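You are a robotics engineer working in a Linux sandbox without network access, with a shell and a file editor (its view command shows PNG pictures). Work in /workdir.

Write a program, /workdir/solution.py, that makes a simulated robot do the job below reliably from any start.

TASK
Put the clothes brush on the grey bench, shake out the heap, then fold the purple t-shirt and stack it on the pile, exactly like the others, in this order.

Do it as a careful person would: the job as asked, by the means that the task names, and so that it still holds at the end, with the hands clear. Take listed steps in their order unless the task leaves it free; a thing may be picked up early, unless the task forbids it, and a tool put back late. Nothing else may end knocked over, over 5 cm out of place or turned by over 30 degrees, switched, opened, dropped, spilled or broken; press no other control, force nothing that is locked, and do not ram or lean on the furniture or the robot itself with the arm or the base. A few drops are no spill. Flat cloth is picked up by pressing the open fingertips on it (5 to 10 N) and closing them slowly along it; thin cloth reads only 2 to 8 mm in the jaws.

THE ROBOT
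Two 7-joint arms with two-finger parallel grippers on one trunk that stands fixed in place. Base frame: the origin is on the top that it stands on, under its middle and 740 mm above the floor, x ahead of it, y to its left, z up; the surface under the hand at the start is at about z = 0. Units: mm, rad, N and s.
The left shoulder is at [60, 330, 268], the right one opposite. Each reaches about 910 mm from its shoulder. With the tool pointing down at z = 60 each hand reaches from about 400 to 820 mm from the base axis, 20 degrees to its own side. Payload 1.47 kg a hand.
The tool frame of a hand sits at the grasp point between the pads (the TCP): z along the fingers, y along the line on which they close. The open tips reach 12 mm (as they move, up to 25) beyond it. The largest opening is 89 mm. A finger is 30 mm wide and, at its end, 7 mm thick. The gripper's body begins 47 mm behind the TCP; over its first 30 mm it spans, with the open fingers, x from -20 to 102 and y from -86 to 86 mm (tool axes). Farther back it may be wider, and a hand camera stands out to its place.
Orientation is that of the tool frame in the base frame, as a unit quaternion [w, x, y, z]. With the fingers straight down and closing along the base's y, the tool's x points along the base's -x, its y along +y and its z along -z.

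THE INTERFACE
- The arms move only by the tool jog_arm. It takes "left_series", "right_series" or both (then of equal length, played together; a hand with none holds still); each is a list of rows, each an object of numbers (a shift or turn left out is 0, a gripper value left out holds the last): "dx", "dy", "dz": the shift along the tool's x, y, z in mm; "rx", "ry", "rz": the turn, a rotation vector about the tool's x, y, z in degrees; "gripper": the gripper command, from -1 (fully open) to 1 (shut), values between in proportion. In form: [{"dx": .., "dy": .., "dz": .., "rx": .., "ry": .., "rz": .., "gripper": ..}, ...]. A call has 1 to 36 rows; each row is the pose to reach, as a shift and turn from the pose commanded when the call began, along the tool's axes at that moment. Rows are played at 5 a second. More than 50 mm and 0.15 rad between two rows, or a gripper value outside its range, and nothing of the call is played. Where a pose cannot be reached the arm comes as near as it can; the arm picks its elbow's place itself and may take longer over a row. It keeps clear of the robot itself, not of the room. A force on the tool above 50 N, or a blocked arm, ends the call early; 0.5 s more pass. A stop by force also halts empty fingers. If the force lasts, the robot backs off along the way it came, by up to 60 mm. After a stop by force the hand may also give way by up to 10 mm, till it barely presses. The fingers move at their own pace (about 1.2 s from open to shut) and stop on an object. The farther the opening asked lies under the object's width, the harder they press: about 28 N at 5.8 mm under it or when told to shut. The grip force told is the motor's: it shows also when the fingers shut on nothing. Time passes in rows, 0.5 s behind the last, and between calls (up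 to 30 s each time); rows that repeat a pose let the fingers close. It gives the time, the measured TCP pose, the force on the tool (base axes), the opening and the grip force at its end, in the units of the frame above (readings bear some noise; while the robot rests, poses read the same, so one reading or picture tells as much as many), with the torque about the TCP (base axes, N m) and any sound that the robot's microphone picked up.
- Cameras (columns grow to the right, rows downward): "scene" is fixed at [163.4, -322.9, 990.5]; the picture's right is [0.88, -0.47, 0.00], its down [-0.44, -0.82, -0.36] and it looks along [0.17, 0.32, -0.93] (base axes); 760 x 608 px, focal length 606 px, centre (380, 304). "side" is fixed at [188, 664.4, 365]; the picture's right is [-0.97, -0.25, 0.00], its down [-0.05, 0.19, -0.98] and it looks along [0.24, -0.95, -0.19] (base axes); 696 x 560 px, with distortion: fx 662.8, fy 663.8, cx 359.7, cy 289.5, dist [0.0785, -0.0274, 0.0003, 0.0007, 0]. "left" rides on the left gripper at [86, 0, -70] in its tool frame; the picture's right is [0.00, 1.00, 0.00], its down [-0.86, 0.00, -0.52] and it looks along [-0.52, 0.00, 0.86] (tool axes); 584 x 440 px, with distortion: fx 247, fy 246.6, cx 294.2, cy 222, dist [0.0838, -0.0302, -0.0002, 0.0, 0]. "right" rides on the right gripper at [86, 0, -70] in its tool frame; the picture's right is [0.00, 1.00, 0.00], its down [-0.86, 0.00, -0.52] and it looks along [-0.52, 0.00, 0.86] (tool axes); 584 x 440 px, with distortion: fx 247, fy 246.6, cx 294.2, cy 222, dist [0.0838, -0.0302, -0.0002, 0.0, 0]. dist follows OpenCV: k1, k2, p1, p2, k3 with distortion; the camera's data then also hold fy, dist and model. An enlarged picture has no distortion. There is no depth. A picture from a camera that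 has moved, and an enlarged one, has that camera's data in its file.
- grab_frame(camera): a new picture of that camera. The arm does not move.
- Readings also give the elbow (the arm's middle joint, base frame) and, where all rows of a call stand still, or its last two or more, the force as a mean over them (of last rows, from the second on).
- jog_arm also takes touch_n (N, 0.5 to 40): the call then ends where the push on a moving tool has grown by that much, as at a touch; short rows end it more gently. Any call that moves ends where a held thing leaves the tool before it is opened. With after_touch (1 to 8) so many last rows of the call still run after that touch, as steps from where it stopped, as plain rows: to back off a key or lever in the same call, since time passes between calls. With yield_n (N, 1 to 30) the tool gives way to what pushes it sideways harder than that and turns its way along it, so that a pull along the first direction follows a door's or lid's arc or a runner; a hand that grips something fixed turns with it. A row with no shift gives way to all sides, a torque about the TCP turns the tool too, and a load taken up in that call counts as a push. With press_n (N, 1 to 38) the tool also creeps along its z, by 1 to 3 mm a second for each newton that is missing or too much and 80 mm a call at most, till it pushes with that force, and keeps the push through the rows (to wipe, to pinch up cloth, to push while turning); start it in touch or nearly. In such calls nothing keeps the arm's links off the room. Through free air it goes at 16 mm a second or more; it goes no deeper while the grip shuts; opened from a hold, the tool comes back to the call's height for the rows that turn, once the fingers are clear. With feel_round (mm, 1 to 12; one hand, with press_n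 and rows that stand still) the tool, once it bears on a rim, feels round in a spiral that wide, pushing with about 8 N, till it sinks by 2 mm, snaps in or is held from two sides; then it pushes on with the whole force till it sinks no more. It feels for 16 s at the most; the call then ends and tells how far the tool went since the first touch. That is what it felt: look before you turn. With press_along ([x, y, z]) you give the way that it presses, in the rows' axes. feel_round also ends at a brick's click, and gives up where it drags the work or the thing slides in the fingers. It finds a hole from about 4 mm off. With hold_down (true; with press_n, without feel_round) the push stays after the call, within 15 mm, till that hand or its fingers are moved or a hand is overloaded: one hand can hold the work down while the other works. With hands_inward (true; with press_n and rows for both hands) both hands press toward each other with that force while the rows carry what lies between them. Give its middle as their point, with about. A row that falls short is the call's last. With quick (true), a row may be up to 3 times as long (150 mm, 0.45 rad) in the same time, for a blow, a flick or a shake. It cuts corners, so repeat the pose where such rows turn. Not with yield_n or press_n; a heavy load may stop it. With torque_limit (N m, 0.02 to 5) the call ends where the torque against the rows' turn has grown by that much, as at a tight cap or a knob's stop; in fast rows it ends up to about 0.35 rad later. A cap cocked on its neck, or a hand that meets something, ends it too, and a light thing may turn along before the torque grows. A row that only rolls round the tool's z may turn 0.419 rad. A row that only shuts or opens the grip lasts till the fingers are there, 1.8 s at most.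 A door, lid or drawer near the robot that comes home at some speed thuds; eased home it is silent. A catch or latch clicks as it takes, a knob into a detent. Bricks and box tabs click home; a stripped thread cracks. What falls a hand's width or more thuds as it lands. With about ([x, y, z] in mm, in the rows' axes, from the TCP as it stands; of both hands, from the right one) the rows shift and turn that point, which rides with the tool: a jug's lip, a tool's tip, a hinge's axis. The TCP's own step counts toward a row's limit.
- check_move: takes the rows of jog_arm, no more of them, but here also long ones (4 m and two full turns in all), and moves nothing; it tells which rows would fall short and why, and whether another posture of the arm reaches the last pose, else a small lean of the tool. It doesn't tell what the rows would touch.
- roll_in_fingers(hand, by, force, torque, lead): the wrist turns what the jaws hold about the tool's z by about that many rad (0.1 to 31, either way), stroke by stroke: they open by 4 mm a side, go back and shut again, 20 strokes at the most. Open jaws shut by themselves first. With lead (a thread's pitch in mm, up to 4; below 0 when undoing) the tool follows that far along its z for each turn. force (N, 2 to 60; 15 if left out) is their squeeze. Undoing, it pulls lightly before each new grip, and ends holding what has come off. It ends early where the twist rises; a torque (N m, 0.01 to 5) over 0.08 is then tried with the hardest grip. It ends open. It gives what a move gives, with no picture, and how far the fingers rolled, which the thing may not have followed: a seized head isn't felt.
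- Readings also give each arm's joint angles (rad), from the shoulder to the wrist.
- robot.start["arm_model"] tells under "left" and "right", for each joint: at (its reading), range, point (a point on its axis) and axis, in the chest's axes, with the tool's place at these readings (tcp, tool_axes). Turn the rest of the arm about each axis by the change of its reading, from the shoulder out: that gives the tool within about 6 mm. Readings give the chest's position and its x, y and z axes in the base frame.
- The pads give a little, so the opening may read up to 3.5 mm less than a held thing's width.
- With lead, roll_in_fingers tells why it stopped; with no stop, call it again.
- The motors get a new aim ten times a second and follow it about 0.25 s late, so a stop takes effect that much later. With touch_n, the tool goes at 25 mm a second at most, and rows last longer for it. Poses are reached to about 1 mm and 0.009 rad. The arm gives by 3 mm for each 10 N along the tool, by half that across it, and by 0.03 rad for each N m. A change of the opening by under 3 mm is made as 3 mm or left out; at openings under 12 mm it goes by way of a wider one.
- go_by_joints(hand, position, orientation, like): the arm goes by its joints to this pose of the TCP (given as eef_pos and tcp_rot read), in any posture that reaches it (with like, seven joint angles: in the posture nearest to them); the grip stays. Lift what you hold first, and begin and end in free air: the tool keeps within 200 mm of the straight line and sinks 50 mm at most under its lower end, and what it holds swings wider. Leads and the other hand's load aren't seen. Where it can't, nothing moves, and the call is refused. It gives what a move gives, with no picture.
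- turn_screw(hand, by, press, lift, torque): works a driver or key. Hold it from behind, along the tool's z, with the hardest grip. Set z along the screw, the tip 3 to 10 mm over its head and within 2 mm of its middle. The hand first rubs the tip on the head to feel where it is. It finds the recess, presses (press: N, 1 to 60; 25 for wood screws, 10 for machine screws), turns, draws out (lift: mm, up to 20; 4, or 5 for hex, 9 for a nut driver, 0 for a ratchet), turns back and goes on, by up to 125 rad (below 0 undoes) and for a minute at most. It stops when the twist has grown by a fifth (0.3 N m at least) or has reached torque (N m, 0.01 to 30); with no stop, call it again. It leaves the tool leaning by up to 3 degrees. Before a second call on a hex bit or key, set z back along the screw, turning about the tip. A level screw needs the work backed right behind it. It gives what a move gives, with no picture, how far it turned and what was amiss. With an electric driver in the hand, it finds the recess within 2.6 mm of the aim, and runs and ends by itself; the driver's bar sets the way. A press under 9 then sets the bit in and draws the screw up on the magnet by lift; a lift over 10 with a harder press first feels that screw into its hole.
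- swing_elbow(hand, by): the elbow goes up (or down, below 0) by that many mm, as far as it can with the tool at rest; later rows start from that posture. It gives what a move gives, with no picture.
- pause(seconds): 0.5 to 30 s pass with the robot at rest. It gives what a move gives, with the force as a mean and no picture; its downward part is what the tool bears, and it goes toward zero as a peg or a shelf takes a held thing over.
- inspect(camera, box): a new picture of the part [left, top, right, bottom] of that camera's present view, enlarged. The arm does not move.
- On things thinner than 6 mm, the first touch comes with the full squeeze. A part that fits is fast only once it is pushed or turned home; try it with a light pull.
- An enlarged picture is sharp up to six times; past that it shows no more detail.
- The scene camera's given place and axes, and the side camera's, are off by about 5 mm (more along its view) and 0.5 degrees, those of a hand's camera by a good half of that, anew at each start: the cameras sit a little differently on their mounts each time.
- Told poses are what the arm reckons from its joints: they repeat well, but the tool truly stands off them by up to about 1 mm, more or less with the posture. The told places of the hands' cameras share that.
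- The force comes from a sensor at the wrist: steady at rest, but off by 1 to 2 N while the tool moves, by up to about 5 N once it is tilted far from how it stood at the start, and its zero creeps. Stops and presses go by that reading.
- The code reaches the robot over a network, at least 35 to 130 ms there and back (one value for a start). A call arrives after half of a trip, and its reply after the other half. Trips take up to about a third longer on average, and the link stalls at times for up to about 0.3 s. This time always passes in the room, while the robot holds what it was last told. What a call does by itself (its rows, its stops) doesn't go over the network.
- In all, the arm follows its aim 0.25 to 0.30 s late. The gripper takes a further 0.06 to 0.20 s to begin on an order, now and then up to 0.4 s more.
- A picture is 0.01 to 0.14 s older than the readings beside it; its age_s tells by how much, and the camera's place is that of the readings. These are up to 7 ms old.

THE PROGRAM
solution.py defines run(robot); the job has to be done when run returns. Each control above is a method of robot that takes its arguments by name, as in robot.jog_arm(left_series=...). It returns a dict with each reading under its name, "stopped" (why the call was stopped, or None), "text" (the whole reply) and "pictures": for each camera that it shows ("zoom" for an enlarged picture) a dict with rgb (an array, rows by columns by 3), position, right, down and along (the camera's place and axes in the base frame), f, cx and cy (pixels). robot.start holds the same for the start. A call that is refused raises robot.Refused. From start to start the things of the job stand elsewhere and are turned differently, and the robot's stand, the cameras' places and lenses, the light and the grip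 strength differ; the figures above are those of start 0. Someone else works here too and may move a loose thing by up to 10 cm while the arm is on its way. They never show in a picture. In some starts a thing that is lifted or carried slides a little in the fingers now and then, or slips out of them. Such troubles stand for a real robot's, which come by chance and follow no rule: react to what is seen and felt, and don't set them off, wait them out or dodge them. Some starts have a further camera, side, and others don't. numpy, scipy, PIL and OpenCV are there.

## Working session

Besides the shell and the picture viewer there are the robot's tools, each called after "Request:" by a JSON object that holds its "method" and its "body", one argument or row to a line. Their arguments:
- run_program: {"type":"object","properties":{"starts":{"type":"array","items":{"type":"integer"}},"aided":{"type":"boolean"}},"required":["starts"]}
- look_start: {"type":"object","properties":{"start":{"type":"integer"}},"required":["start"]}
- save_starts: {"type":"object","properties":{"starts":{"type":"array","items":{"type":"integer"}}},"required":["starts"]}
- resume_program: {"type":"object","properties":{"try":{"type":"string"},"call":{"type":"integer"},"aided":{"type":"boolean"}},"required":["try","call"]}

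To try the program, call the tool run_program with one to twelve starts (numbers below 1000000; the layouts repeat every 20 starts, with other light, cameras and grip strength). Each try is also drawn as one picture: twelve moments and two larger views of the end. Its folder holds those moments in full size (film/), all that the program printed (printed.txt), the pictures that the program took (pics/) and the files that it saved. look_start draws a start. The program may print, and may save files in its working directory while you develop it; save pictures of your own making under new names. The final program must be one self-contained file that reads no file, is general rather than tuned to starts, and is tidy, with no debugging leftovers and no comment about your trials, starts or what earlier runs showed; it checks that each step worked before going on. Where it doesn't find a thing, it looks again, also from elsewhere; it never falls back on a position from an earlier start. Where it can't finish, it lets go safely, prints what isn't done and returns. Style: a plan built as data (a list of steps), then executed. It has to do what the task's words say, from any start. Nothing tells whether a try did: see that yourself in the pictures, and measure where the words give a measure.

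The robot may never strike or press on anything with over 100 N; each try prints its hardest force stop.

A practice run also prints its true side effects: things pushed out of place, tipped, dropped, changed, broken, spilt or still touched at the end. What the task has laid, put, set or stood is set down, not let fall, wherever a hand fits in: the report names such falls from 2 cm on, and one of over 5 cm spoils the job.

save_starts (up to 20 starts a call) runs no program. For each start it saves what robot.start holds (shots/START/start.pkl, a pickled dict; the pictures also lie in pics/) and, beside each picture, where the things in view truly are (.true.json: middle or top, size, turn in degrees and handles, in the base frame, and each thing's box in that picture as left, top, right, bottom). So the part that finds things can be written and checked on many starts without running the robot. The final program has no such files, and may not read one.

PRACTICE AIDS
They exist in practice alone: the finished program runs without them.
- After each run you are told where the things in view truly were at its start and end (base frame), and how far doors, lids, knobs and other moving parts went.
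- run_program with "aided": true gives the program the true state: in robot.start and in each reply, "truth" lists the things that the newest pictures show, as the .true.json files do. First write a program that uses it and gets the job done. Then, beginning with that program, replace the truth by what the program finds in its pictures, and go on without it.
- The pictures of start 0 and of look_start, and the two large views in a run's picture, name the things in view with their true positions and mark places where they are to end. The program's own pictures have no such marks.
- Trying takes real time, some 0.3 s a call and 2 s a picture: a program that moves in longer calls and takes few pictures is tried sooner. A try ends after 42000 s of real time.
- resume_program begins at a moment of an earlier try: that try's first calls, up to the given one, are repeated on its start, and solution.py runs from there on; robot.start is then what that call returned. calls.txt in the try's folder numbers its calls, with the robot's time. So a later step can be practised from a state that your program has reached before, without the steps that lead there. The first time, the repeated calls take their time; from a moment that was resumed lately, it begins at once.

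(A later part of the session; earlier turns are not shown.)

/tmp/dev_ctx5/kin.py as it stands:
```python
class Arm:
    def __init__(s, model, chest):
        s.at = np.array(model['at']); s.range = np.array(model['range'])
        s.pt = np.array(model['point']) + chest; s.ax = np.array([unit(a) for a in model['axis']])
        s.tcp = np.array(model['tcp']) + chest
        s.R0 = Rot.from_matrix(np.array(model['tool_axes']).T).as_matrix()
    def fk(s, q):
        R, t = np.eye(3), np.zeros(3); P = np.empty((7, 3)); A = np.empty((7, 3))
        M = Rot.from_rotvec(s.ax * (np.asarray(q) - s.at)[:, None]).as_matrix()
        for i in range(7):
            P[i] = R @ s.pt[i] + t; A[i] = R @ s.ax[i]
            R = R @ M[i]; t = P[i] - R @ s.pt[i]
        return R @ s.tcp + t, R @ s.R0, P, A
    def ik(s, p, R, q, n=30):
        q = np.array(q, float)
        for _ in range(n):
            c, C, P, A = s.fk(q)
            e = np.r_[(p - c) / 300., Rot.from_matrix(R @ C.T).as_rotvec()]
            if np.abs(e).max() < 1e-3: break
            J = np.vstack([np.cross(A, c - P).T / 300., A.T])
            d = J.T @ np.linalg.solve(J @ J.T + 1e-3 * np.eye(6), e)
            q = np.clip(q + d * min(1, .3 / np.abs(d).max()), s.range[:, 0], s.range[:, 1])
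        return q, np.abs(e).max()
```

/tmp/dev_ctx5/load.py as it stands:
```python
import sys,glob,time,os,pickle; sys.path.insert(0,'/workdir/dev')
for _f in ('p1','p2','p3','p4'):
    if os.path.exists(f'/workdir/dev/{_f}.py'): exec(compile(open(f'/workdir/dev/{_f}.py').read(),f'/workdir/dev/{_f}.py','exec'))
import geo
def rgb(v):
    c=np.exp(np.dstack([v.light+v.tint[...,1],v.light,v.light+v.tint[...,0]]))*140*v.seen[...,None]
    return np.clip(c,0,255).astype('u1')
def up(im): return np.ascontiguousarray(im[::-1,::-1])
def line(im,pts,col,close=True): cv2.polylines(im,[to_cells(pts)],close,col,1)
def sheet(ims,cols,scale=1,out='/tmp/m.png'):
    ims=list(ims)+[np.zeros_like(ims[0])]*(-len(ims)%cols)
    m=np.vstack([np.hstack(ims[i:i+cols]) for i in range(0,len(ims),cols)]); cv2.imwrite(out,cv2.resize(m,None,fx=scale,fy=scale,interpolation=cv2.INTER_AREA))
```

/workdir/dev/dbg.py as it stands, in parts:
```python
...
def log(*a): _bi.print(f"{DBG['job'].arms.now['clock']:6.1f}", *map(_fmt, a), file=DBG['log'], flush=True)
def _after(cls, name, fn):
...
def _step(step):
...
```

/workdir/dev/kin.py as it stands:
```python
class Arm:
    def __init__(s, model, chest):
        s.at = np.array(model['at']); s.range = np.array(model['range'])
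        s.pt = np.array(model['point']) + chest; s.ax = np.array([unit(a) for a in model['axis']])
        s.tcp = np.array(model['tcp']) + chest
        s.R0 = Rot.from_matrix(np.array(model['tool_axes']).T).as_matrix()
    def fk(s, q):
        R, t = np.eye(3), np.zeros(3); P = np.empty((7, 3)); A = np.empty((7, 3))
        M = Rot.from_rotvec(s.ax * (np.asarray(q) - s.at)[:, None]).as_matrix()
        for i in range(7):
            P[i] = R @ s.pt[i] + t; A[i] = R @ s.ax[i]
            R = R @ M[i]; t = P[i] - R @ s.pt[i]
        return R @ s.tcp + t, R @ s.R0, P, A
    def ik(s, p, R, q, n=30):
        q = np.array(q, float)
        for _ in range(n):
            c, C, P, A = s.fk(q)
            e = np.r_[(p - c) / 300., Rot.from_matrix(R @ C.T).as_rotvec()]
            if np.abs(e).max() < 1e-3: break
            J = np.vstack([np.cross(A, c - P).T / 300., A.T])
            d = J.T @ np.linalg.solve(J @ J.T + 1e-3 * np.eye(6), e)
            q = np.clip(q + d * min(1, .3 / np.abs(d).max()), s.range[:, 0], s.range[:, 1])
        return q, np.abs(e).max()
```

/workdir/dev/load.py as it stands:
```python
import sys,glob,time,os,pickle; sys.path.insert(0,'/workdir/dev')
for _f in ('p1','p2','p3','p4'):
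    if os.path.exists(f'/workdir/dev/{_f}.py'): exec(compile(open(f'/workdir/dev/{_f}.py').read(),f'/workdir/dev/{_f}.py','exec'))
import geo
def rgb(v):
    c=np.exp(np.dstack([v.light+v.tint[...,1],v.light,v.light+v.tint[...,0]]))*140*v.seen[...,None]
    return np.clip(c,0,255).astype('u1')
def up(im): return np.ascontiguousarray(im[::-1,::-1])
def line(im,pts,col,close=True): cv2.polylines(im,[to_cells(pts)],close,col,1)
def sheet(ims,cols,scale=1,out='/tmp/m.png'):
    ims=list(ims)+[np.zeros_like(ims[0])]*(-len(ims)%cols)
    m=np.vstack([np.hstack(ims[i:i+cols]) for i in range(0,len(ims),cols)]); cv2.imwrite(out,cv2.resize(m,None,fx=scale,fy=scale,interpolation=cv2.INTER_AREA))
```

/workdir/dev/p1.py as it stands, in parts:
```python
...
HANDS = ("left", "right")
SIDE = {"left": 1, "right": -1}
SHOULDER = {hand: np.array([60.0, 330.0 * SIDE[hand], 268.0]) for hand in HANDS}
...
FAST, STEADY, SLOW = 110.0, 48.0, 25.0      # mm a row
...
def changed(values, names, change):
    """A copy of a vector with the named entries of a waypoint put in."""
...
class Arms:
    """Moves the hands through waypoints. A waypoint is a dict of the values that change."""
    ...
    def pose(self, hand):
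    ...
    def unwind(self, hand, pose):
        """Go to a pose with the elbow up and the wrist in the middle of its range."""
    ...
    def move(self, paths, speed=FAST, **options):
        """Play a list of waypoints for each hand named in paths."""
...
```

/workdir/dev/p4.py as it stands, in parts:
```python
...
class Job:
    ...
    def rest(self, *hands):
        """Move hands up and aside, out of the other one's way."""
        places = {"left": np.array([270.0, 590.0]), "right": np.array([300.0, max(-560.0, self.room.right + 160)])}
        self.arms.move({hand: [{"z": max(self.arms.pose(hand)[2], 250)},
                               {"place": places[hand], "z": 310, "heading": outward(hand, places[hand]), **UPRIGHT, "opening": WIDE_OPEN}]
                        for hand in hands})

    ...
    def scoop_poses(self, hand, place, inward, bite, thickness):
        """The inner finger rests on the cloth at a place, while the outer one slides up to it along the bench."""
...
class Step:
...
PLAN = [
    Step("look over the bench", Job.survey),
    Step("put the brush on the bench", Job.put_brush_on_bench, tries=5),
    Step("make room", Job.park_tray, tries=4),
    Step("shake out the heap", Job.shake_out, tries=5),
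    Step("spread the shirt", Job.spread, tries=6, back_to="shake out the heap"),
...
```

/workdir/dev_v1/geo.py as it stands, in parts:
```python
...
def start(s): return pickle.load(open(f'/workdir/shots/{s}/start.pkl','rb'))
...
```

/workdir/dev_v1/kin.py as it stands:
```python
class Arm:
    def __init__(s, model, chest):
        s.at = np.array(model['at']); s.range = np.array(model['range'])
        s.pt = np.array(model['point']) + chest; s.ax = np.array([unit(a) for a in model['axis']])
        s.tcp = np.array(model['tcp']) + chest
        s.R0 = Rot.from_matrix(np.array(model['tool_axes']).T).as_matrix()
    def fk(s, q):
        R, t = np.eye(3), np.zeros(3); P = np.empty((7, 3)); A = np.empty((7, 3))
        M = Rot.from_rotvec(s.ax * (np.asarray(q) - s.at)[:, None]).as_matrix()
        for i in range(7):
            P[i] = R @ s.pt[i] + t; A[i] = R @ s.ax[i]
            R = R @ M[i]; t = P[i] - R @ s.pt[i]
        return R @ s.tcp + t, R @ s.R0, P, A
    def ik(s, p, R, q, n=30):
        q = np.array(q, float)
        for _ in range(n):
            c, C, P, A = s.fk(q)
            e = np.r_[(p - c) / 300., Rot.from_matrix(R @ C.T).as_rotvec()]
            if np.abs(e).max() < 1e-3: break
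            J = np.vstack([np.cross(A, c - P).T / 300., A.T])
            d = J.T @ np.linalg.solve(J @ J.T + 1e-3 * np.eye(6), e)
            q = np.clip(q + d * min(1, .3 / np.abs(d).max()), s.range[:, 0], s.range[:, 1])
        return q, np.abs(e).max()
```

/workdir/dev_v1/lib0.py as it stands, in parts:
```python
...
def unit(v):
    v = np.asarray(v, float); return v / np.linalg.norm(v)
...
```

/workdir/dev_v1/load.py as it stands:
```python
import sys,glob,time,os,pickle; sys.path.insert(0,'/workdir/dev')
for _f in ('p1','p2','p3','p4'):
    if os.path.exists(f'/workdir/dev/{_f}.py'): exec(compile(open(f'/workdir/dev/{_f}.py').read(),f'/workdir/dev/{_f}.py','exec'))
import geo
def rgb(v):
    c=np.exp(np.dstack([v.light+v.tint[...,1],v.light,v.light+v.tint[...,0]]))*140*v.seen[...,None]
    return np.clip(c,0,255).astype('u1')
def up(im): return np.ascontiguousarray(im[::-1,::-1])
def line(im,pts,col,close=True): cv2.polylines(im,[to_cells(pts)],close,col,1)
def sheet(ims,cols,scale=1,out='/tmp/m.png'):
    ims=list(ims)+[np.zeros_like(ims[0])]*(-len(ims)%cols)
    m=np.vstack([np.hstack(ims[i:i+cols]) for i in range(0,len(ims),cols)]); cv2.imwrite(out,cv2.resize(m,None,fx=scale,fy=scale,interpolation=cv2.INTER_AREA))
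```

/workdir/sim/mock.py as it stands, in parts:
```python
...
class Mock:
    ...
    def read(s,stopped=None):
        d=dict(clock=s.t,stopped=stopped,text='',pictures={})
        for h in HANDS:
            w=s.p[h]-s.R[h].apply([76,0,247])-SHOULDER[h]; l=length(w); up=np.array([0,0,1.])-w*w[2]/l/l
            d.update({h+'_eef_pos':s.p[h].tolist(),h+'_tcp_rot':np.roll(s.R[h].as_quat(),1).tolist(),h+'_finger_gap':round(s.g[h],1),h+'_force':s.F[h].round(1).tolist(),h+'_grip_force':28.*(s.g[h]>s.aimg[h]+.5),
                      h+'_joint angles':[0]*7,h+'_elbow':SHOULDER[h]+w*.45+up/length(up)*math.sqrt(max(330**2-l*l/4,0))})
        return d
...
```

View /workdir/runs/011_start2/film.png

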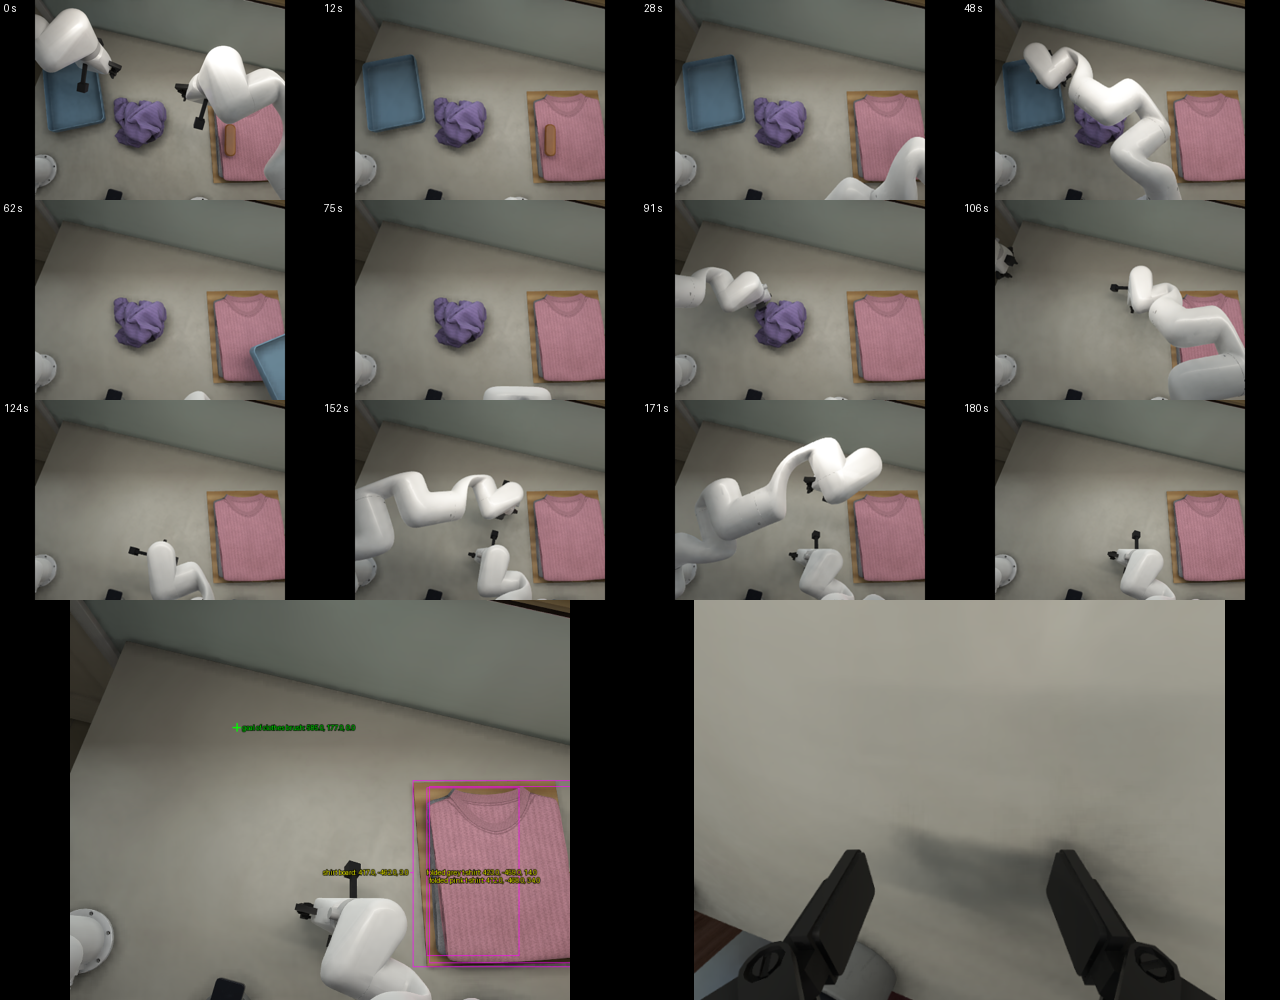

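```bash
cd /workdir
cat > dev/e8.py <<'EOF'

import pickle
REC = []
def _rec(self, r, rows, options):
    REC.append(dict(kind='jog', rows=[{h: (v[0], v[1].as_quat()) for h, v in row.items()} for row in rows], opt=options, q={h: self.now[h + '_joint angles'] for h in HANDS}, e={h: self.now[h + '_elbow'] for h in HANDS}, t=self.now['clock']))
    pickle.dump(REC, open('rec.pkl', 'wb'))
_after(Arms, 'send', _rec)
def note(job, kind):
    n = job.arms.now; REC.append(dict(kind=kind, q={h: n[h + '_joint angles'] for h in HANDS}, e={h: n[h + '_elbow'] for h in HANDS}, t=n['clock']))
    log(kind, *[str(n[h + '_joint angles']) + str(n[h + '_elbow']) for h in HANDS], {k: v for k, v in n.items() if not k.startswith(('left_', 'right_', 'chest', 'pict', 'text', 'truth'))})
def steps(job, hand, way, n, speed=STEADY):
    a = job.arms.pose(hand); b = changed(a, Arms.POSE, way)
    for p in np.linspace(a, b, n + 1)[1:]: job.arms.move({hand: [{k: p[i] for k, i in Arms.POSE.items()}]}, speed=speed)
def ik(job):
    A = job.arms; note(job, 'start'); job.rest(*HANDS); note(job, 'rest')
    for h in HANDS:
        s = SIDE[h]; o = [x for x in HANDS if x != h][0]
        A.unwind(h, [450, 330 * s, 300, 0, 0, 0, 0, 89]); note(job, 'unwind')
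        steps(job, h, dict(heading=90), 4); steps(job, h, dict(heading=-90), 2); steps(job, h, dict(heading=0), 1)
        steps(job, h, dict(place=[420, -150 * s]), 5); steps(job, h, dict(place=[280, 560 * s]), 2, FAST)
        for by in (200, 200): A.now = job.robot.swing_elbow(hand=h, by=by); note(job, 'swing')
        steps(job, h, dict(place=[300, 100 * s], z=560, heading=90), 5); steps(job, h, dict(place=[250, 450 * s], z=200), 5)
        steps(job, h, dict(heading=0), 3); steps(job, h, dict(place=[400, 0], z=260), 1, FAST); steps(job, h, dict(place=[260, 500 * s]), 1, FAST)
        for by in (200, -60, 200): A.now = job.robot.swing_elbow(hand=h, by=by); note(job, 'swing')
        job.rest(h)
def slide(job):
    A = job.arms; place = np.array([job.room.back - 150, job.lane[0] + 90])
    for mode, force, lift in [('plain', 6, 0), ('plain', 3, 0), ('plain', 3, 1), ('plain', 3, 2), ('press', 2, 0), ('press', 4, 0), ('press', 6, 0), ('split', 6, 0), ('split', 3, 0)]:
        poses = job.scoop_poses('right', place, -90, 52, 14); path = [{name: pose[index] for name, index in Arms.POSE.items()} for pose in poses]
        log('MODE', mode, force, lift, poses[0])
        try:
            A.move({'right': [{**path[0], 'z': 200}, {'z': path[0]['z'] + 3, 'speed': 35}]}); A.move({'right': [{}] * 5}, speed=STEADY, press_n=force)
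            off = A.pose('right')[2] - path[0]['z']; log('offset', off)
            path = [{**w, 'z': w['z'] + off + lift} for w in path]; path.append({'opening': 0, 'z': path[-1]['z']})
            if mode == 'split':
                for k in range(1, len(path), 2):
                    A.move({'right': path[k:k + 2]}, speed=STEADY); log('   want z', path[min(k + 1, len(path) - 1)]['z'], A.pose('right')[2])
            else: A.move({'right': path[1:] + [{}, {}]}, speed=STEADY, **({'press_n': force} if mode == 'press' else {'touch_n': 15}))
            log('end', A.pose('right'), path[-1]['z'])
        except Trouble as t: log('TROUBLE', str(t))
        A.move({'right': [dict(z=60)]})
    A.move({'right': [dict(z=250)]})
_new = [Step(f.__name__, f) for f in (ik, slide)]
for _s in _new: _step(_s)
PLAN[1:] = _new
Arms.keep_elbow_up = lambda *a: None
EOF
bash dev/mk.sh p1.py p2.py p3.py p4.py dbg.py e8.py
```

```text
(no output)
```

Request:
{"method": "run_program", "body": {
  "starts": [1,17]
}}

```text
start 1: the program ran to its end; ended at 217 s after 125 calls; force stops 0; side effects: none; picture: runs/012_start1/film.png
truly, at the start (base frame, mm): clothes brush middle [396.0, -383.0, 59.0], turned -11.0 degrees; grey bench top [345.0, -253.0, 0.0], turned -90.0 degrees; purple t-shirt middle [353.0, -65.0, 44.0], its own corners (two of the hem, then the upper outer ends) [[447.0, -58.0, 3.0], [343.0, -84.0, 2.0], [434.0, 59.0, 12.0], [422.0, -125.0, 1.0]], the middle of its top edge [244.0, -34.0, 4.0], 12% lying open; laundry tray middle [401.0, 203.0, 25.0], turned 177.0 degrees; folded pink t-shirt middle [409.0, -484.0, 34.0], turned -94.0 degrees; folded grey t-shirt middle [426.0, -486.0, 14.0], turned -97.0 degrees; shirt board middle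 [416.0, -480.0, 3.0], turned -95.0 degrees
truly, at the end (base frame, mm): clothes brush middle [396.0, -383.0, 59.0], turned -11.0 degrees; grey bench top [345.0, -253.0, 0.0], turned -90.0 degrees; purple t-shirt middle [353.0, -65.0, 44.0], its own corners (two of the hem, then the upper outer ends) [[447.0, -58.0, 3.0], [343.0, -84.0, 2.0], [434.0, 59.0, 12.0], [422.0, -125.0, 1.0]], the middle of its top edge [244.0, -34.0, 4.0], 12% lying open; folded pink t-shirt middle [409.0, -484.0, 34.0], turned -94.0 degrees; folded grey t-shirt middle [426.0, -486.0, 14.0], turned -97.0 degrees; shirt board middle [416.0, -480.0, 3.0], turned -95.0 degrees
done: look over the bench
done: ik
done: slide

start 17: the program ran to its end; ended at 224 s after 126 calls; force stops 0; side effects: none; picture: runs/012_start17/film.png
truly, at the start (base frame, mm): clothes brush middle [401.0, -300.0, 59.0], turned -21.0 degrees; grey bench top [345.0, -153.0, 0.0], turned -90.0 degrees; purple t-shirt middle [353.0, 35.0, 44.0], its own corners (two of the hem, then the upper outer ends) [[447.0, 42.0, 3.0], [343.0, 16.0, 2.0], [434.0, 159.0, 12.0], [422.0, -25.0, 1.0]], the middle of its top edge [244.0, 66.0, 4.0], 12% lying open; laundry tray middle [409.0, 368.0, 25.0], turned 153.0 degrees; folded pink t-shirt middle [397.0, -402.0, 34.0], turned -104.0 degrees; folded grey t-shirt middle [412.0, -396.0, 14.0], turned -107.0 degrees; shirt board middle [404.0, -399.0, 3.0], turned -105.0 degrees
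truly, at the end (base frame, mm): clothes brush middle [401.0, -300.0, 59.0], turned -21.0 degrees; grey bench top [345.0, -153.0, 0.0], turned -90.0 degrees; purple t-shirt middle [353.0, 35.0, 44.0], its own corners (two of the hem, then the upper outer ends) [[447.0, 42.0, 3.0], [343.0, 16.0, 2.0], [434.0, 159.0, 12.0], [422.0, -25.0, 1.0]], the middle of its top edge [244.0, 66.0, 4.0], 12% lying open; laundry tray middle [409.0, 368.0, 25.0], turned 153.0 degrees; folded pink t-shirt middle [397.0, -402.0, 34.0], turned -104.0 degrees; folded grey t-shirt middle [412.0, -396.0, 14.0], turned -107.0 degrees; shirt board middle [404.0, -399.0, 3.0], turned -105.0 degrees
done: look over the bench
done: ik
done: slide
```

```bash
cd /workdir; sed -n '/===== slide/,$p' runs/012_start1/log.txt | cut -c1-210 | grep -v "quick\|jog 2 {}  | r \[[0-9]*, -[0-9]*, 60"; grep "swing" runs/012_start1/log.txt | cut -c1-330
```

```text
 122.3 ===== slide real 1 min
 122.3 MODE plain 6 0 [582.5, -194.5, 3.3, 0.0, 0.0, 0.0, -10.2, 72.0]
 126.8   jog 5 {press_n: 6}  | r [581, -193, 2, 0, 0] gap 72.3 g1.5 F[-1.2, 1.6, 4.5] q3 0.4
 126.8 offset -1.1
 130.3   jog 13 {touch_n: 15}  | r [582, -222, 6, 0, 0] gap 0.0 g23.1 F[0.4, 0.7, 0.1] q3 0.3
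 130.3 end [582.5, -222.1, 5.9, 0.1, -0.2, 0.0, -28.0, 0.0] 8.8
 131.2 MODE plain 3 0 [582.5, -194.5, 3.3, 0.0, 0.0, 0.0, -10.2, 72.0]
 136.0   jog 5 {press_n: 3}  | r [582, -195, 3, 0, 0] gap 71.6 g0.2 F[1.1, 0.7, 2.4] q3 0.3
 136.0 offset -0.1
 140.0   jog 13 {touch_n: 15}  | r [581, -220, 9, 0, 0] gap 0.0 g22.3 F[0.1, 0.4, 0.0] q3 0.2
 140.0 end [581.5, -220.3, 8.6, -0.3, 0.0, 0.0, -28.0, 0.0] 9.8
 140.8 MODE plain 3 1 [582.5, -194.5, 3.3, 0.0, 0.0, 0.0, -10.2, 72.0]
 145.6   jog 5 {press_n: 3}  | r [583, -195, 3, 0, 0] gap 71.9 g0.9 F[-1.0, 0.7, 3.1] q3 0.3
 145.6 offset -0.2
 149.8   jog 13 {touch_n: 15}  | r [582, -221, 9, 0, 0] gap 0.0 g22.4 F[0.1, 0.8, 0.2] q3 0.2
 149.8 end [581.8, -220.7, 9.1, -0.2, -0.0, 0.0, -28.0, 0.0] 10.7
 150.7 MODE plain 3 2 [582.5, -194.5, 3.3, 0.0, 0.0, 0.0, -10.2, 72.0]
 155.5   jog 5 {press_n: 3}  | r [583, -194, 3, 0, 0] gap 72.9 g0.4 F[-1.9, 0.7, 3.7] q3 0.2
 155.5 offset -0.2
 159.5   jog 13 {touch_n: 15}  | r [582, -221, 9, 0, 0] gap 0.0 g23.1 F[0.2, 0.7, 0.3] q3 0.1
 159.5 end [582.4, -220.6, 9.4, -0.3, -0.1, 0.0, -28.0, 0.0] 11.7
 160.3 MODE press 2 0 [582.5, -194.5, 3.3, 0.0, 0.0, 0.0, -10.2, 72.0]
 165.2   jog 5 {press_n: 2}  | r [583, -194, 4, 0, 0] gap 71.6 g0.0 F[0.1, 0.6, -0.1] q3 0.1
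 165.2 offset 0.2
 168.6   jog 13 {press_n: 2}  | r [582, -222, 7, 0, 0] gap 0.0 g22.6 F[0.3, 0.3, -0.3] q3 -0.0
 168.6 end [582.5, -222.0, 6.6, -0.2, 0.2, 0.0, -28.0, 0.0] 10.1
 170.2 MODE press 4 0 [582.5, -194.5, 3.3, 0.0, 0.0, 0.0, -10.2, 72.0]
 175.8   jog 5 {press_n: 4}  | r [583, -195, 3, 0, 0] gap 72.3 g1.2 F[-1.2, 1.4, 3.9] q3 0.0
 175.8 offset -0.7
 179.5   jog 13 {press_n: 4}  | r [582, -223, 4, 0, 0] gap 0.0 g22.2 F[0.6, 0.8, 0.9] q3 -0.1
 179.5 end [582.0, -223.1, 4.1, -0.2, -0.0, 0.0, -28.0, 0.0] 9.2
 181.2 MODE press 6 0 [582.5, -194.5, 3.3, 0.0, 0.0, 0.0, -10.2, 72.0]
 186.8   jog 5 {press_n: 6}  | r [584, -195, 2, 0, 0] gap 72.9 g2.2 F[-1.5, 1.9, 5.3] q3 -0.0
 186.8 offset -1.2
 190.2   jog 13 {press_n: 6}  | r [581, -223, 4, 0, 0] gap 0.0 g22.6 F[-3.5, 2.5, 6.4] q3 -0.2
 190.2 end [581.3, -222.6, 4.1, -0.3, -0.1, 0.0, -28.0, 0.0] 8.7
 191.8    TEXT ([-0.6, -2.3, -4.8]) {stopped: None, clock: 191.8, right joints allow a turn about the tool's z of: (3.3, -3.8)} clock: 191.8 / left_eef_pos: [269.7, 590.4, 331.6] / left_tcp_rot: [0.001, 0.903, 
 191.8 MODE split 6 0 [582.5, -194.5, 3.3, 0.0, 0.0, 0.0, -10.2, 72.0]
 196.9   jog 5 {press_n: 6}  | r [583, -193, 2, 0, 0] gap 72.9 g1.7 F[-1.5, 2.2, 5.4] q3 -0.1
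 196.9 offset -1.3
 197.9   jog 2 {}  | r [583, -200, 6, 0, 0] gap 60.4 g2.3 F[-1.0, 2.8, 6.5] q3 -0.1
 197.9    want z 5.0 6.0
 198.9   jog 2 {}  | r [583, -204, 8, 0, 0] gap 48.8 g1.8 F[-0.7, 4.6, 7.0] q3 -0.1
 198.9    want z 7.2 8.5
 199.9   jog 2 {}  | r [583, -210, 10, 0, 0] gap 36.3 g1.9 F[-1.2, 5.4, 9.6] q3 -0.2
 199.9    want z 8.7 9.8
 200.9   jog 2 {}  | r [583, -217, 10, 0, 0] gap 23.8 g0.3 F[1.2, 5.9, 8.6] q3 -0.2
 200.9    want z 9.6 10.0
 202.3   jog 3 {}  | r [581, -224, 4, 0, 0] gap 0.0 g22.8 F[-0.3, 2.3, 4.1] q3 -0.2
 202.3    TEXT ([-1.8, -3.7, -4.5]) {stopped: None, clock: 202.3, right joints allow a turn about the tool's z of: (3.3, -4.0)} clock: 202.3 / left_eef_pos: [269.7, 590.4, 331.6] / left_tcp_rot: [0.001, 0.903, 
 202.3    want z 8.6 4.2
 202.3 end [580.7, -224.0, 4.2, 0.1, -0.2, 0.0, -28.0, 0.0] 8.6
 203.2 MODE split 3 0 [582.5, -194.5, 3.3, 0.0, 0.0, 0.0, -10.2, 72.0]
 208.1   jog 5 {press_n: 3}  | r [583, -195, 3, 0, 0] gap 72.3 g0.5 F[-1.0, 0.8, 2.7] q3 -0.1
 208.1 offset -0.2
 209.1   jog 2 {}  | r [583, -199, 6, 0, 0] gap 60.1 g1.3 F[-0.5, 2.4, 4.1] q3 -0.1
 209.1    want z 6.2 6.3
 210.1   jog 2 {}  | r [582, -206, 9, 0, 0] gap 47.9 g1.4 F[-1.1, 3.1, 4.6] q3 -0.2
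 210.1    want z 8.3 8.6
 211.1   jog 2 {}  | r [583, -212, 10, 0, 0] gap 36.0 g1.1 F[-0.4, 2.8, 4.4] q3 -0.2
 211.1    want z 9.8 9.8
 212.1   jog 2 {}  | r [582, -218, 11, 0, 0] gap 24.1 g0.1 F[-1.0, 2.8, 5.4] q3 -0.2
 212.1    want z 10.7 10.5
 213.8   jog 3 {}  | r [582, -220, 8, 0, 0] gap 0.0 g22.8 F[0.0, 0.6, -0.1] q3 -0.3
 213.8    want z 9.7 8.0
 213.8 end [582.2, -219.9, 8.0, 0.2, 0.2, 0.0, -28.0, 0.0] 9.7
  39.0 swing [-0.408, -0.579, -0.298, 2.265, -0.162, 1.44, -0.627][-54.9, 297.0, 540.9] [-0.358, -0.527, -0.307, 2.206, -0.154, 1.442, 0.159][-42.9, -308.9, 547.0] {stopped: None, clock: 39.0, left hand out of reach, approached as far as the arm can: row 1}
  39.9 swing [-0.407, -0.581, -0.298, 2.265, -0.164, 1.44, -0.627][-54.9, 297.0, 540.9] [-0.358, -0.525, -0.307, 2.206, -0.154, 1.442, 0.159][-42.9, -308.9, 547.0] {stopped: None, clock: 39.9, left hand out of reach, approached as far as the arm can: row 1}
  62.7 swing [-0.408, -0.796, -0.216, 2.525, -0.157, 1.4, -0.534][-103.9, 270.9, 510.1] [-0.358, -0.527, -0.307, 2.206, -0.154, 1.442, 0.159][-42.9, -308.8, 547.1] {stopped: None, clock: 62.7, left hand out of reach, approached as far as the arm can: row 1}
  64.1 swing [0.295, -1.051, -0.635, 2.485, -0.545, 1.602, -0.077][-154.0, 428.0, 450.0] [-0.358, -0.525, -0.307, 2.204, -0.154, 1.442, 0.159][-42.9, -308.8, 547.1] {stopped: None, clock: 64.1}
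  65.5 swing [-0.283, -0.815, -0.302, 2.52, -0.223, 1.417, -0.459][-116.0, 295.0, 505.0] [-0.358, -0.527, -0.307, 2.206, -0.154, 1.442, 0.159][-43.2, -307.9, 546.0] {stopped: None, clock: 65.5, left hand out of reach, approached as far as the arm can: row 1}
  93.3 swing [-0.506, -0.518, -0.293, 2.204, -0.143, 1.438, 0.147][-36.0, 294.1, 546.9] [-0.333, -0.6, -0.354, 2.281, -0.194, 1.431, -0.609][-64.0, -306.5, 537.9] {stopped: None, clock: 93.3, right hand out of reach, approached as far as the arm can: row 1}
  94.4 swing [-0.506, -0.518, -0.293, 2.204, -0.143, 1.438, 0.147][-36.0, 294.1, 546.9] [-0.592, -0.564, -0.166, 2.285, -0.082, 1.412, -0.724][-38.1, -274.0, 543.1] {stopped: None, clock: 94.4, right hand out of reach, approached as far as the arm can: row 1}
 117.8 swing [-0.506, -0.518, -0.295, 2.204, -0.143, 1.438, 0.147][-36.0, 294.1, 546.9] [-0.632, -0.761, -0.056, 2.522, -0.031, 1.377, -0.665][-73.8, -236.0, 516.1] {stopped: None, clock: 117.8, right hand out of reach, approached as far as the arm can: row 1}
 119.3 swing [-0.506, -0.518, -0.295, 2.204, -0.143, 1.438, 0.147][-36.0, 294.1, 546.9] [0.262, -1.021, -0.628, 2.484, -0.52, 1.571, -0.106][-151.9, -418.8, 457.1] {stopped: None, clock: 119.3}
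 120.8 swing [-0.506, -0.518, -0.295, 2.204, -0.143, 1.436, 0.147][-36.0, 294.1, 546.9] [-0.443, -0.775, -0.192, 2.519, -0.129, 1.388, -0.559][-95.9, -267.1, 512.8] {stopped: None, clock: 120.8, right hand out of reach, approached as far as the arm can: row 1}
```

```bash
cd /workdir && cat > dev/ikfit.py <<'EOF'
exec(open('/workdir/dev/load.py').read())
Rot=Rotation; unit=lambda a:np.array(a)/np.linalg.norm(a)
exec(open('/workdir/dev/kin.py').read())
np.set_printoptions(precision=2,suppress=True,linewidth=200)
REC=pickle.load(open('/workdir/runs/012_start1/rec.pkl','rb')); S=geo.start(1); ARM={h:Arm(S['arm_model'][h],np.array([0,0,268.])) for h in HANDS}
def off(h,q,e):
    p,R,P,A=ARM[h].fk(q); w=P[4]-SHOULDER[h]; n=unit(np.cross([0,0,1],w)); return (np.array(e)-SHOULDER[h])@n
if __name__=='__main__':
    for a,b in zip(REC,REC[1:]):
        if b['kind']!='jog' or b['t']>125: continue
        for h in b['rows'][0]:
            q=np.array(a['q'][h])
            for row in b['rows']: q,err=ARM[h].ik(row[h][0],Rot.from_quat(row[h][1]).as_matrix(),q)
            t=np.array(b['q'][h]); print(h[0],len(b['rows']),b['rows'][-1][h][0].round(),t,'model err',q-t,'elbow off %.0f'%off(h,t,b['e'][h]),'vs %.0f'%off(h,q,ARM[h].fk(q)[2][3]))
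EOF
python3 dev/ikfit.py
```

```text
r 3 [ 350. -471.  360.] [-0.24 -0.87 -0.13  2.48 -0.15  1.15  0.14] model err [ 0.01  0.   -0.   -0.   -0.01  0.    0.  ] elbow off -58 vs -60
l 4 [270. 590. 332.] [-0.42 -0.53 -0.36  2.2  -0.18  1.45  0.18] model err [-0. -0.  0. -0.  0.  0.  0.] elbow off 69 vs 69
r 4 [ 300. -560.  332.] [-0.36 -0.53 -0.31  2.2  -0.15  1.44  0.15] model err [ 0.   -0.    0.    0.   -0.    0.    0.01] elbow off -61 vs -61
l 3 [450. 331. 322.] [-0.05 -0.3   0.04  2.08  0.01  1.36  0.38] model err [-0. -0. -0.  0. -0.  0.  0.] elbow off -4 vs -4
l 3 [450. 331. 322.] [-0.1  -0.3   0.09  2.08  0.02  1.37  0.76] model err [ 0.   -0.   -0.    0.01  0.   -0.01 -0.01] elbow off -9 vs -9
l 3 [450. 331. 322.] [-0.16 -0.31  0.13  2.09  0.04  1.36  1.14] model err [ 0.  0.  0. -0. -0.  0.  0.] elbow off -13 vs -13
l 3 [450. 331. 322.] [-0.21 -0.31  0.17  2.08  0.05  1.36  1.52] model err [-0.  0. -0.  0.  0. -0. -0.] elbow off -17 vs -18
l 12 [450. 331. 323.] [ 0.   -0.31 -0.    2.09 -0.    1.36 -0.01] model err [-0.    0.    0.   -0.01  0.    0.    0.  ] elbow off -0 vs 0
l 12 [450. 331. 323.] [ 0.21 -0.31 -0.18  2.08 -0.06  1.36 -1.52] model err [ 0.  0. -0. -0.  0.  0. -0.] elbow off 18 vs 18
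l 12 [450. 331. 323.] [ 0.   -0.3   0.    2.08 -0.    1.37  0.01] model err [-0.   -0.   -0.    0.01  0.   -0.01 -0.01] elbow off -0 vs 0
l 3 [444. 235. 323.] [ 0.08 -0.29  0.14  2.06  0.04  1.36  0.21] model err [-0.  0. -0. -0. -0.  0.  0.] elbow off -13 vs -13
l 2 [438. 139. 323.] [ 0.16 -0.2   0.28  1.97  0.06  1.36  0.42] model err [-0.  0.  0. -0.  0.  0.  0.] elbow off -17 vs -17
l 2 [432.  43. 323.] [ 0.24 -0.03  0.41  1.8   0.02  1.38  0.65] model err [-0.   -0.01  0.01  0.01 -0.   -0.01  0.  ] elbow off -3 vs -4
l 3 [426. -54. 323.] [ 0.37  0.2   0.5   1.55 -0.1   1.41  0.88] model err [-0.01  0.    0.01 -0.    0.    0.    0.  ] elbow off 20 vs 20
l 2 [ 420. -150.  323.] [ 0.6   0.52  0.51  1.13 -0.25  1.56  1.06] model err [-0.02 -0.    0.02  0.02 -0.   -0.01  0.  ] elbow off 32 vs 33
l 4 [350. 205. 324.] [ 0.18 -0.57  0.17  2.29  0.1   1.42  0.31] model err [-0.05 -0.    0.03 -0.01  0.02  0.01 -0.02] elbow off -39 vs -47
l 4 [280. 560. 324.] [-0.04 -0.68 -0.55  2.25 -0.33  1.5  -0.45] model err [-0.01  0.01  0.01  0.   -0.   -0.01  0.  ] elbow off 133 vs 130
l 3 [283. 468. 376.] [-0.44 -0.71 -0.07  2.22 -0.04  1.63 -0.17] model err [-0.  0.  0. -0.  0.  0. -0.] elbow off 23 vs 23
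l 3 [287. 376. 427.] [-0.49 -0.76  0.14  2.08  0.1   1.81  0.27] model err [-0.01  0.    0.01  0.    0.    0.    0.  ] elbow off -64 vs -68
l 3 [292. 284. 479.] [-0.6  -0.74  0.36  1.85  0.26  1.99  0.73] model err [ 0.01  0.   -0.01 -0.   -0.    0.    0.  ] elbow off -144 vs -141
l 3 [296. 192. 530.] [-0.73 -0.64  0.57  1.51  0.4   2.16  1.23] model err [-0.02 -0.01  0.01  0.    0.01  0.   -0.  ] elbow off -142 vs -145
l 3 [300. 100. 582.] [-1.05 -0.46  0.99  0.99  0.54  2.33  1.87] model err [ 0.02  0.01  0.01  0.   -0.01 -0.    0.01] elbow off -81 vs -80
l 3 [290. 170. 510.] [-0.8  -0.75  0.6   1.59  0.49  2.15  1.52] model err [ 0.03  0.02 -0.    0.   -0.02 -0.01  0.02] elbow off -167 vs -165
l 3 [280. 240. 438.] [-0.72 -0.92  0.47  1.99  0.4   1.98  1.32] model err [-0.01 -0.01 -0.    0.01  0.01  0.   -0.01] elbow off -205 vs -206
l 3 [270. 310. 366.] [-0.71 -1.01  0.37  2.31  0.33  1.8   1.14] model err [ 0.01 -0.01 -0.    0.   -0.01 -0.    0.01] elbow off -203 vs -204
l 3 [260. 380. 294.] [-0.73 -1.04  0.28  2.58  0.24  1.59  0.99] model err [-0.01 -0.    0.    0.    0.   -0.   -0.  ] elbow off -152 vs -154
l 3 [250. 450. 222.] [-0.81 -0.95  0.2   2.77  0.16  1.31  0.84] model err [ 0.01  0.   -0.01  0.   -0.01 -0.    0.01] elbow off -78 vs -75
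l 4 [250. 450. 222.] [-0.66 -0.94  0.07  2.77  0.07  1.3   0.41] model err [-0.01  0.    0.01 -0.    0.    0.   -0.  ] elbow off -30 vs -33
l 4 [250. 450. 222.] [-0.52 -0.93 -0.04  2.77 -0.03  1.29 -0.  ] model err [-0.    0.    0.   -0.    0.    0.   -0.01] elbow off 15 vs 14
l 4 [250. 450. 222.] [-0.38 -0.94 -0.14  2.77 -0.12  1.3  -0.44] model err [ 0.01  0.   -0.01 -0.   -0.01  0.    0.01] elbow off 58 vs 60
l 5 [400.   0. 282.] [-0.18 -0.02  0.94  1.9   0.02  1.25  0.75] model err [-0.05 -0.01  0.05  0.    0.01 -0.   -0.01] elbow off -4 vs -8
l 5 [260. 500. 281.] [-0.41 -0.79 -0.23  2.52 -0.15  1.4  -0.54] model err [-0.04  0.01  0.04 -0.    0.02 -0.01 -0.02] elbow off 76 vs 63
l 4 [270. 590. 332.] [-0.51 -0.52 -0.29  2.2  -0.14  1.44  0.15] model err [-0.01 -0.    0.01 -0.   -0.    0.   -0.  ] elbow off 56 vs 55
r 3 [ 451. -328.  322.] [ 0.05 -0.3  -0.05  2.08 -0.01  1.36 -0.39] model err [ 0.    0.    0.01 -0.   -0.    0.    0.01] elbow off -5 vs -4
r 3 [ 451. -328.  322.] [ 0.1  -0.3  -0.09  2.09 -0.03  1.35 -0.76] model err [-0.    0.    0.   -0.01  0.    0.01 -0.  ] elbow off -9 vs -8
r 3 [ 451. -328.  322.] [ 0.15 -0.3  -0.13  2.07 -0.04  1.37 -1.14] model err [ 0.   -0.    0.    0.01 -0.   -0.    0.  ] elbow off -12 vs -13
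r 3 [ 451. -328.  322.] [ 0.21 -0.3  -0.17  2.08 -0.05  1.36 -1.51] model err [ 0.   -0.   -0.    0.    0.   -0.   -0.01] elbow off -17 vs -17
r 12 [ 451. -329.  322.] [ 0.   -0.3   0.    2.08  0.    1.37  0.01] model err [ 0. -0. -0.  0.  0. -0. -0.] elbow off 0 vs -0
r 12 [ 451. -329.  322.] [-0.2  -0.31  0.17  2.08  0.05  1.36  1.53] model err [ 0.  0. -0. -0.  0.  0. -0.] elbow off 17 vs 17
r 12 [ 451. -329.  322.] [ 0.01 -0.3  -0.    2.08  0.    1.36 -0.  ] model err [-0.  0.  0.  0. -0. -0.  0.] elbow off 0 vs -0
r 2 [ 445. -233.  322.] [ 0.09 -0.28  0.14  2.06  0.04  1.36  0.21] model err [-0. -0.  0.  0. -0. -0. -0.] elbow off 12 vs 13
r 3 [ 439. -137.  322.] [ 0.16 -0.19  0.28  1.97  0.05  1.36  0.42] model err [-0. -0. -0.  0.  0. -0.  0.] elbow off 16 vs 16
r 3 [432. -42. 322.] [ 0.25 -0.04  0.41  1.81  0.01  1.36  0.64] model err [-0.  0.  0.  0.  0.  0. -0.] elbow off 4 vs 4
r 2 [426.  54. 322.] [ 0.38  0.2   0.5   1.55 -0.1   1.41  0.87] model err [-0.01 -0.    0.01  0.    0.    0.    0.  ] elbow off -20 vs -20
r 2 [420. 150. 322.] [ 0.59  0.5   0.51  1.15 -0.23  1.54  1.05] model err [-0.01  0.    0.02  0.   -0.02 -0.    0.01] elbow off -32 vs -33
r 4 [ 350. -205.  322.] [ 0.18 -0.56  0.17  2.28  0.09  1.42  0.31] model err [-0.05 -0.01  0.03  0.    0.02  0.   -0.03] elbow off 38 vs 46
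r 4 [ 280. -560.  322.] [-0.03 -0.69 -0.57  2.27 -0.34  1.48 -0.46] model err [-0.01  0.01  0.02 -0.01  0.    0.   -0.  ] elbow off -137 vs -131
r 3 [ 284. -467.  372.] [-0.45 -0.71 -0.06  2.23 -0.04  1.62 -0.82] model err [-0.01  0.    0.01 -0.    0.01  0.   -0.01] elbow off -22 vs -18
r 3 [ 288. -376.  425.] [-0.32 -0.75  0.07  2.09  0.04  1.8  -0.89] model err [ 0.01  0.   -0.01 -0.    0.    0.   -0.  ] elbow off 31 vs 27
r 3 [ 292. -284.  477.] [-0.21 -0.67  0.19  1.86  0.13  1.94 -0.95] model err [ 0.01 -0.   -0.    0.   -0.01 -0.    0.01] elbow off 75 vs 76
r 3 [ 296. -192.  530.] [-0.1  -0.49  0.34  1.55  0.18  2.05 -0.97] model err [-0.02  0.    0.01 -0.    0.    0.   -0.  ] elbow off 75 vs 77
r 3 [ 300. -100.  582.] [ 0.01 -0.12  0.63  1.04  0.09  2.2  -0.88] model err [-0.02 -0.    0.01 -0.    0.    0.   -0.01] elbow off 17 vs 18
r 3 [ 291. -169.  510.] [-0.06 -0.51  0.37  1.62  0.2   1.99 -1.22] model err [ 0.01 -0.   -0.    0.01 -0.   -0.   -0.  ] elbow off 82 vs 83
r 3 [ 280. -240.  438.] [-0.02 -0.74  0.21  2.02  0.14  1.84 -1.4 ] model err [-0.02 -0.    0.01 -0.    0.01  0.   -0.01] elbow off 88 vs 91
r 3 [ 270. -310.  366.] [-0.04 -0.89  0.07  2.33  0.06  1.7  -1.56] model err [ 0.01 -0.   -0.    0.   -0.   -0.    0.01] elbow off 38 vs 38
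r 3 [ 260. -380.  294.] [-0.09 -0.98 -0.09  2.58 -0.07  1.54 -1.71] model err [ 0. -0. -0.  0. -0. -0.  0.] elbow off -48 vs -50
r 3 [ 250. -450.  222.] [-0.18 -0.98 -0.31  2.76 -0.26  1.33 -1.86] model err [-0.01  0.01  0.01 -0.    0.01  0.   -0.  ] elbow off -121 vs -117
r 4 [ 250. -450.  222.] [-0.33 -0.95 -0.18  2.77 -0.16  1.31 -1.44] model err [ 0.01  0.   -0.01 -0.   -0.    0.    0.  ] elbow off -73 vs -76
r 4 [ 250. -450.  222.] [-0.46 -0.93 -0.08  2.77 -0.07  1.3  -1.02] model err [-0.01  0.    0.01 -0.    0.01 -0.   -0.  ] elbow off -33 vs -30
r 4 [ 250. -450.  222.] [-0.61 -0.93  0.04  2.77  0.03  1.29 -0.59] model err [ 0.01 -0.   -0.01 -0.   -0.    0.    0.  ] elbow off 15 vs 12
r 5 [400.  -0. 282.] [-0.75 -0.23  1.41  1.9   0.24  1.28  0.59] model err [-0.03 -0.03  0.02  0.    0.03 -0.   -0.03] elbow off 58 vs 66
r 5 [ 260. -500.  284.] [-0.63 -0.76 -0.07  2.52 -0.02  1.38 -0.67] model err [ 0.08 -0.01 -0.05 -0.   -0.06  0.01  0.06] elbow off -21 vs -38
r 4 [ 300. -560.  332.] [-0.62 -0.5  -0.11  2.21 -0.05  1.43  0.06] model err [-0.01 -0.    0.01  0.    0.   -0.   -0.01] elbow off -21 vs -19
```

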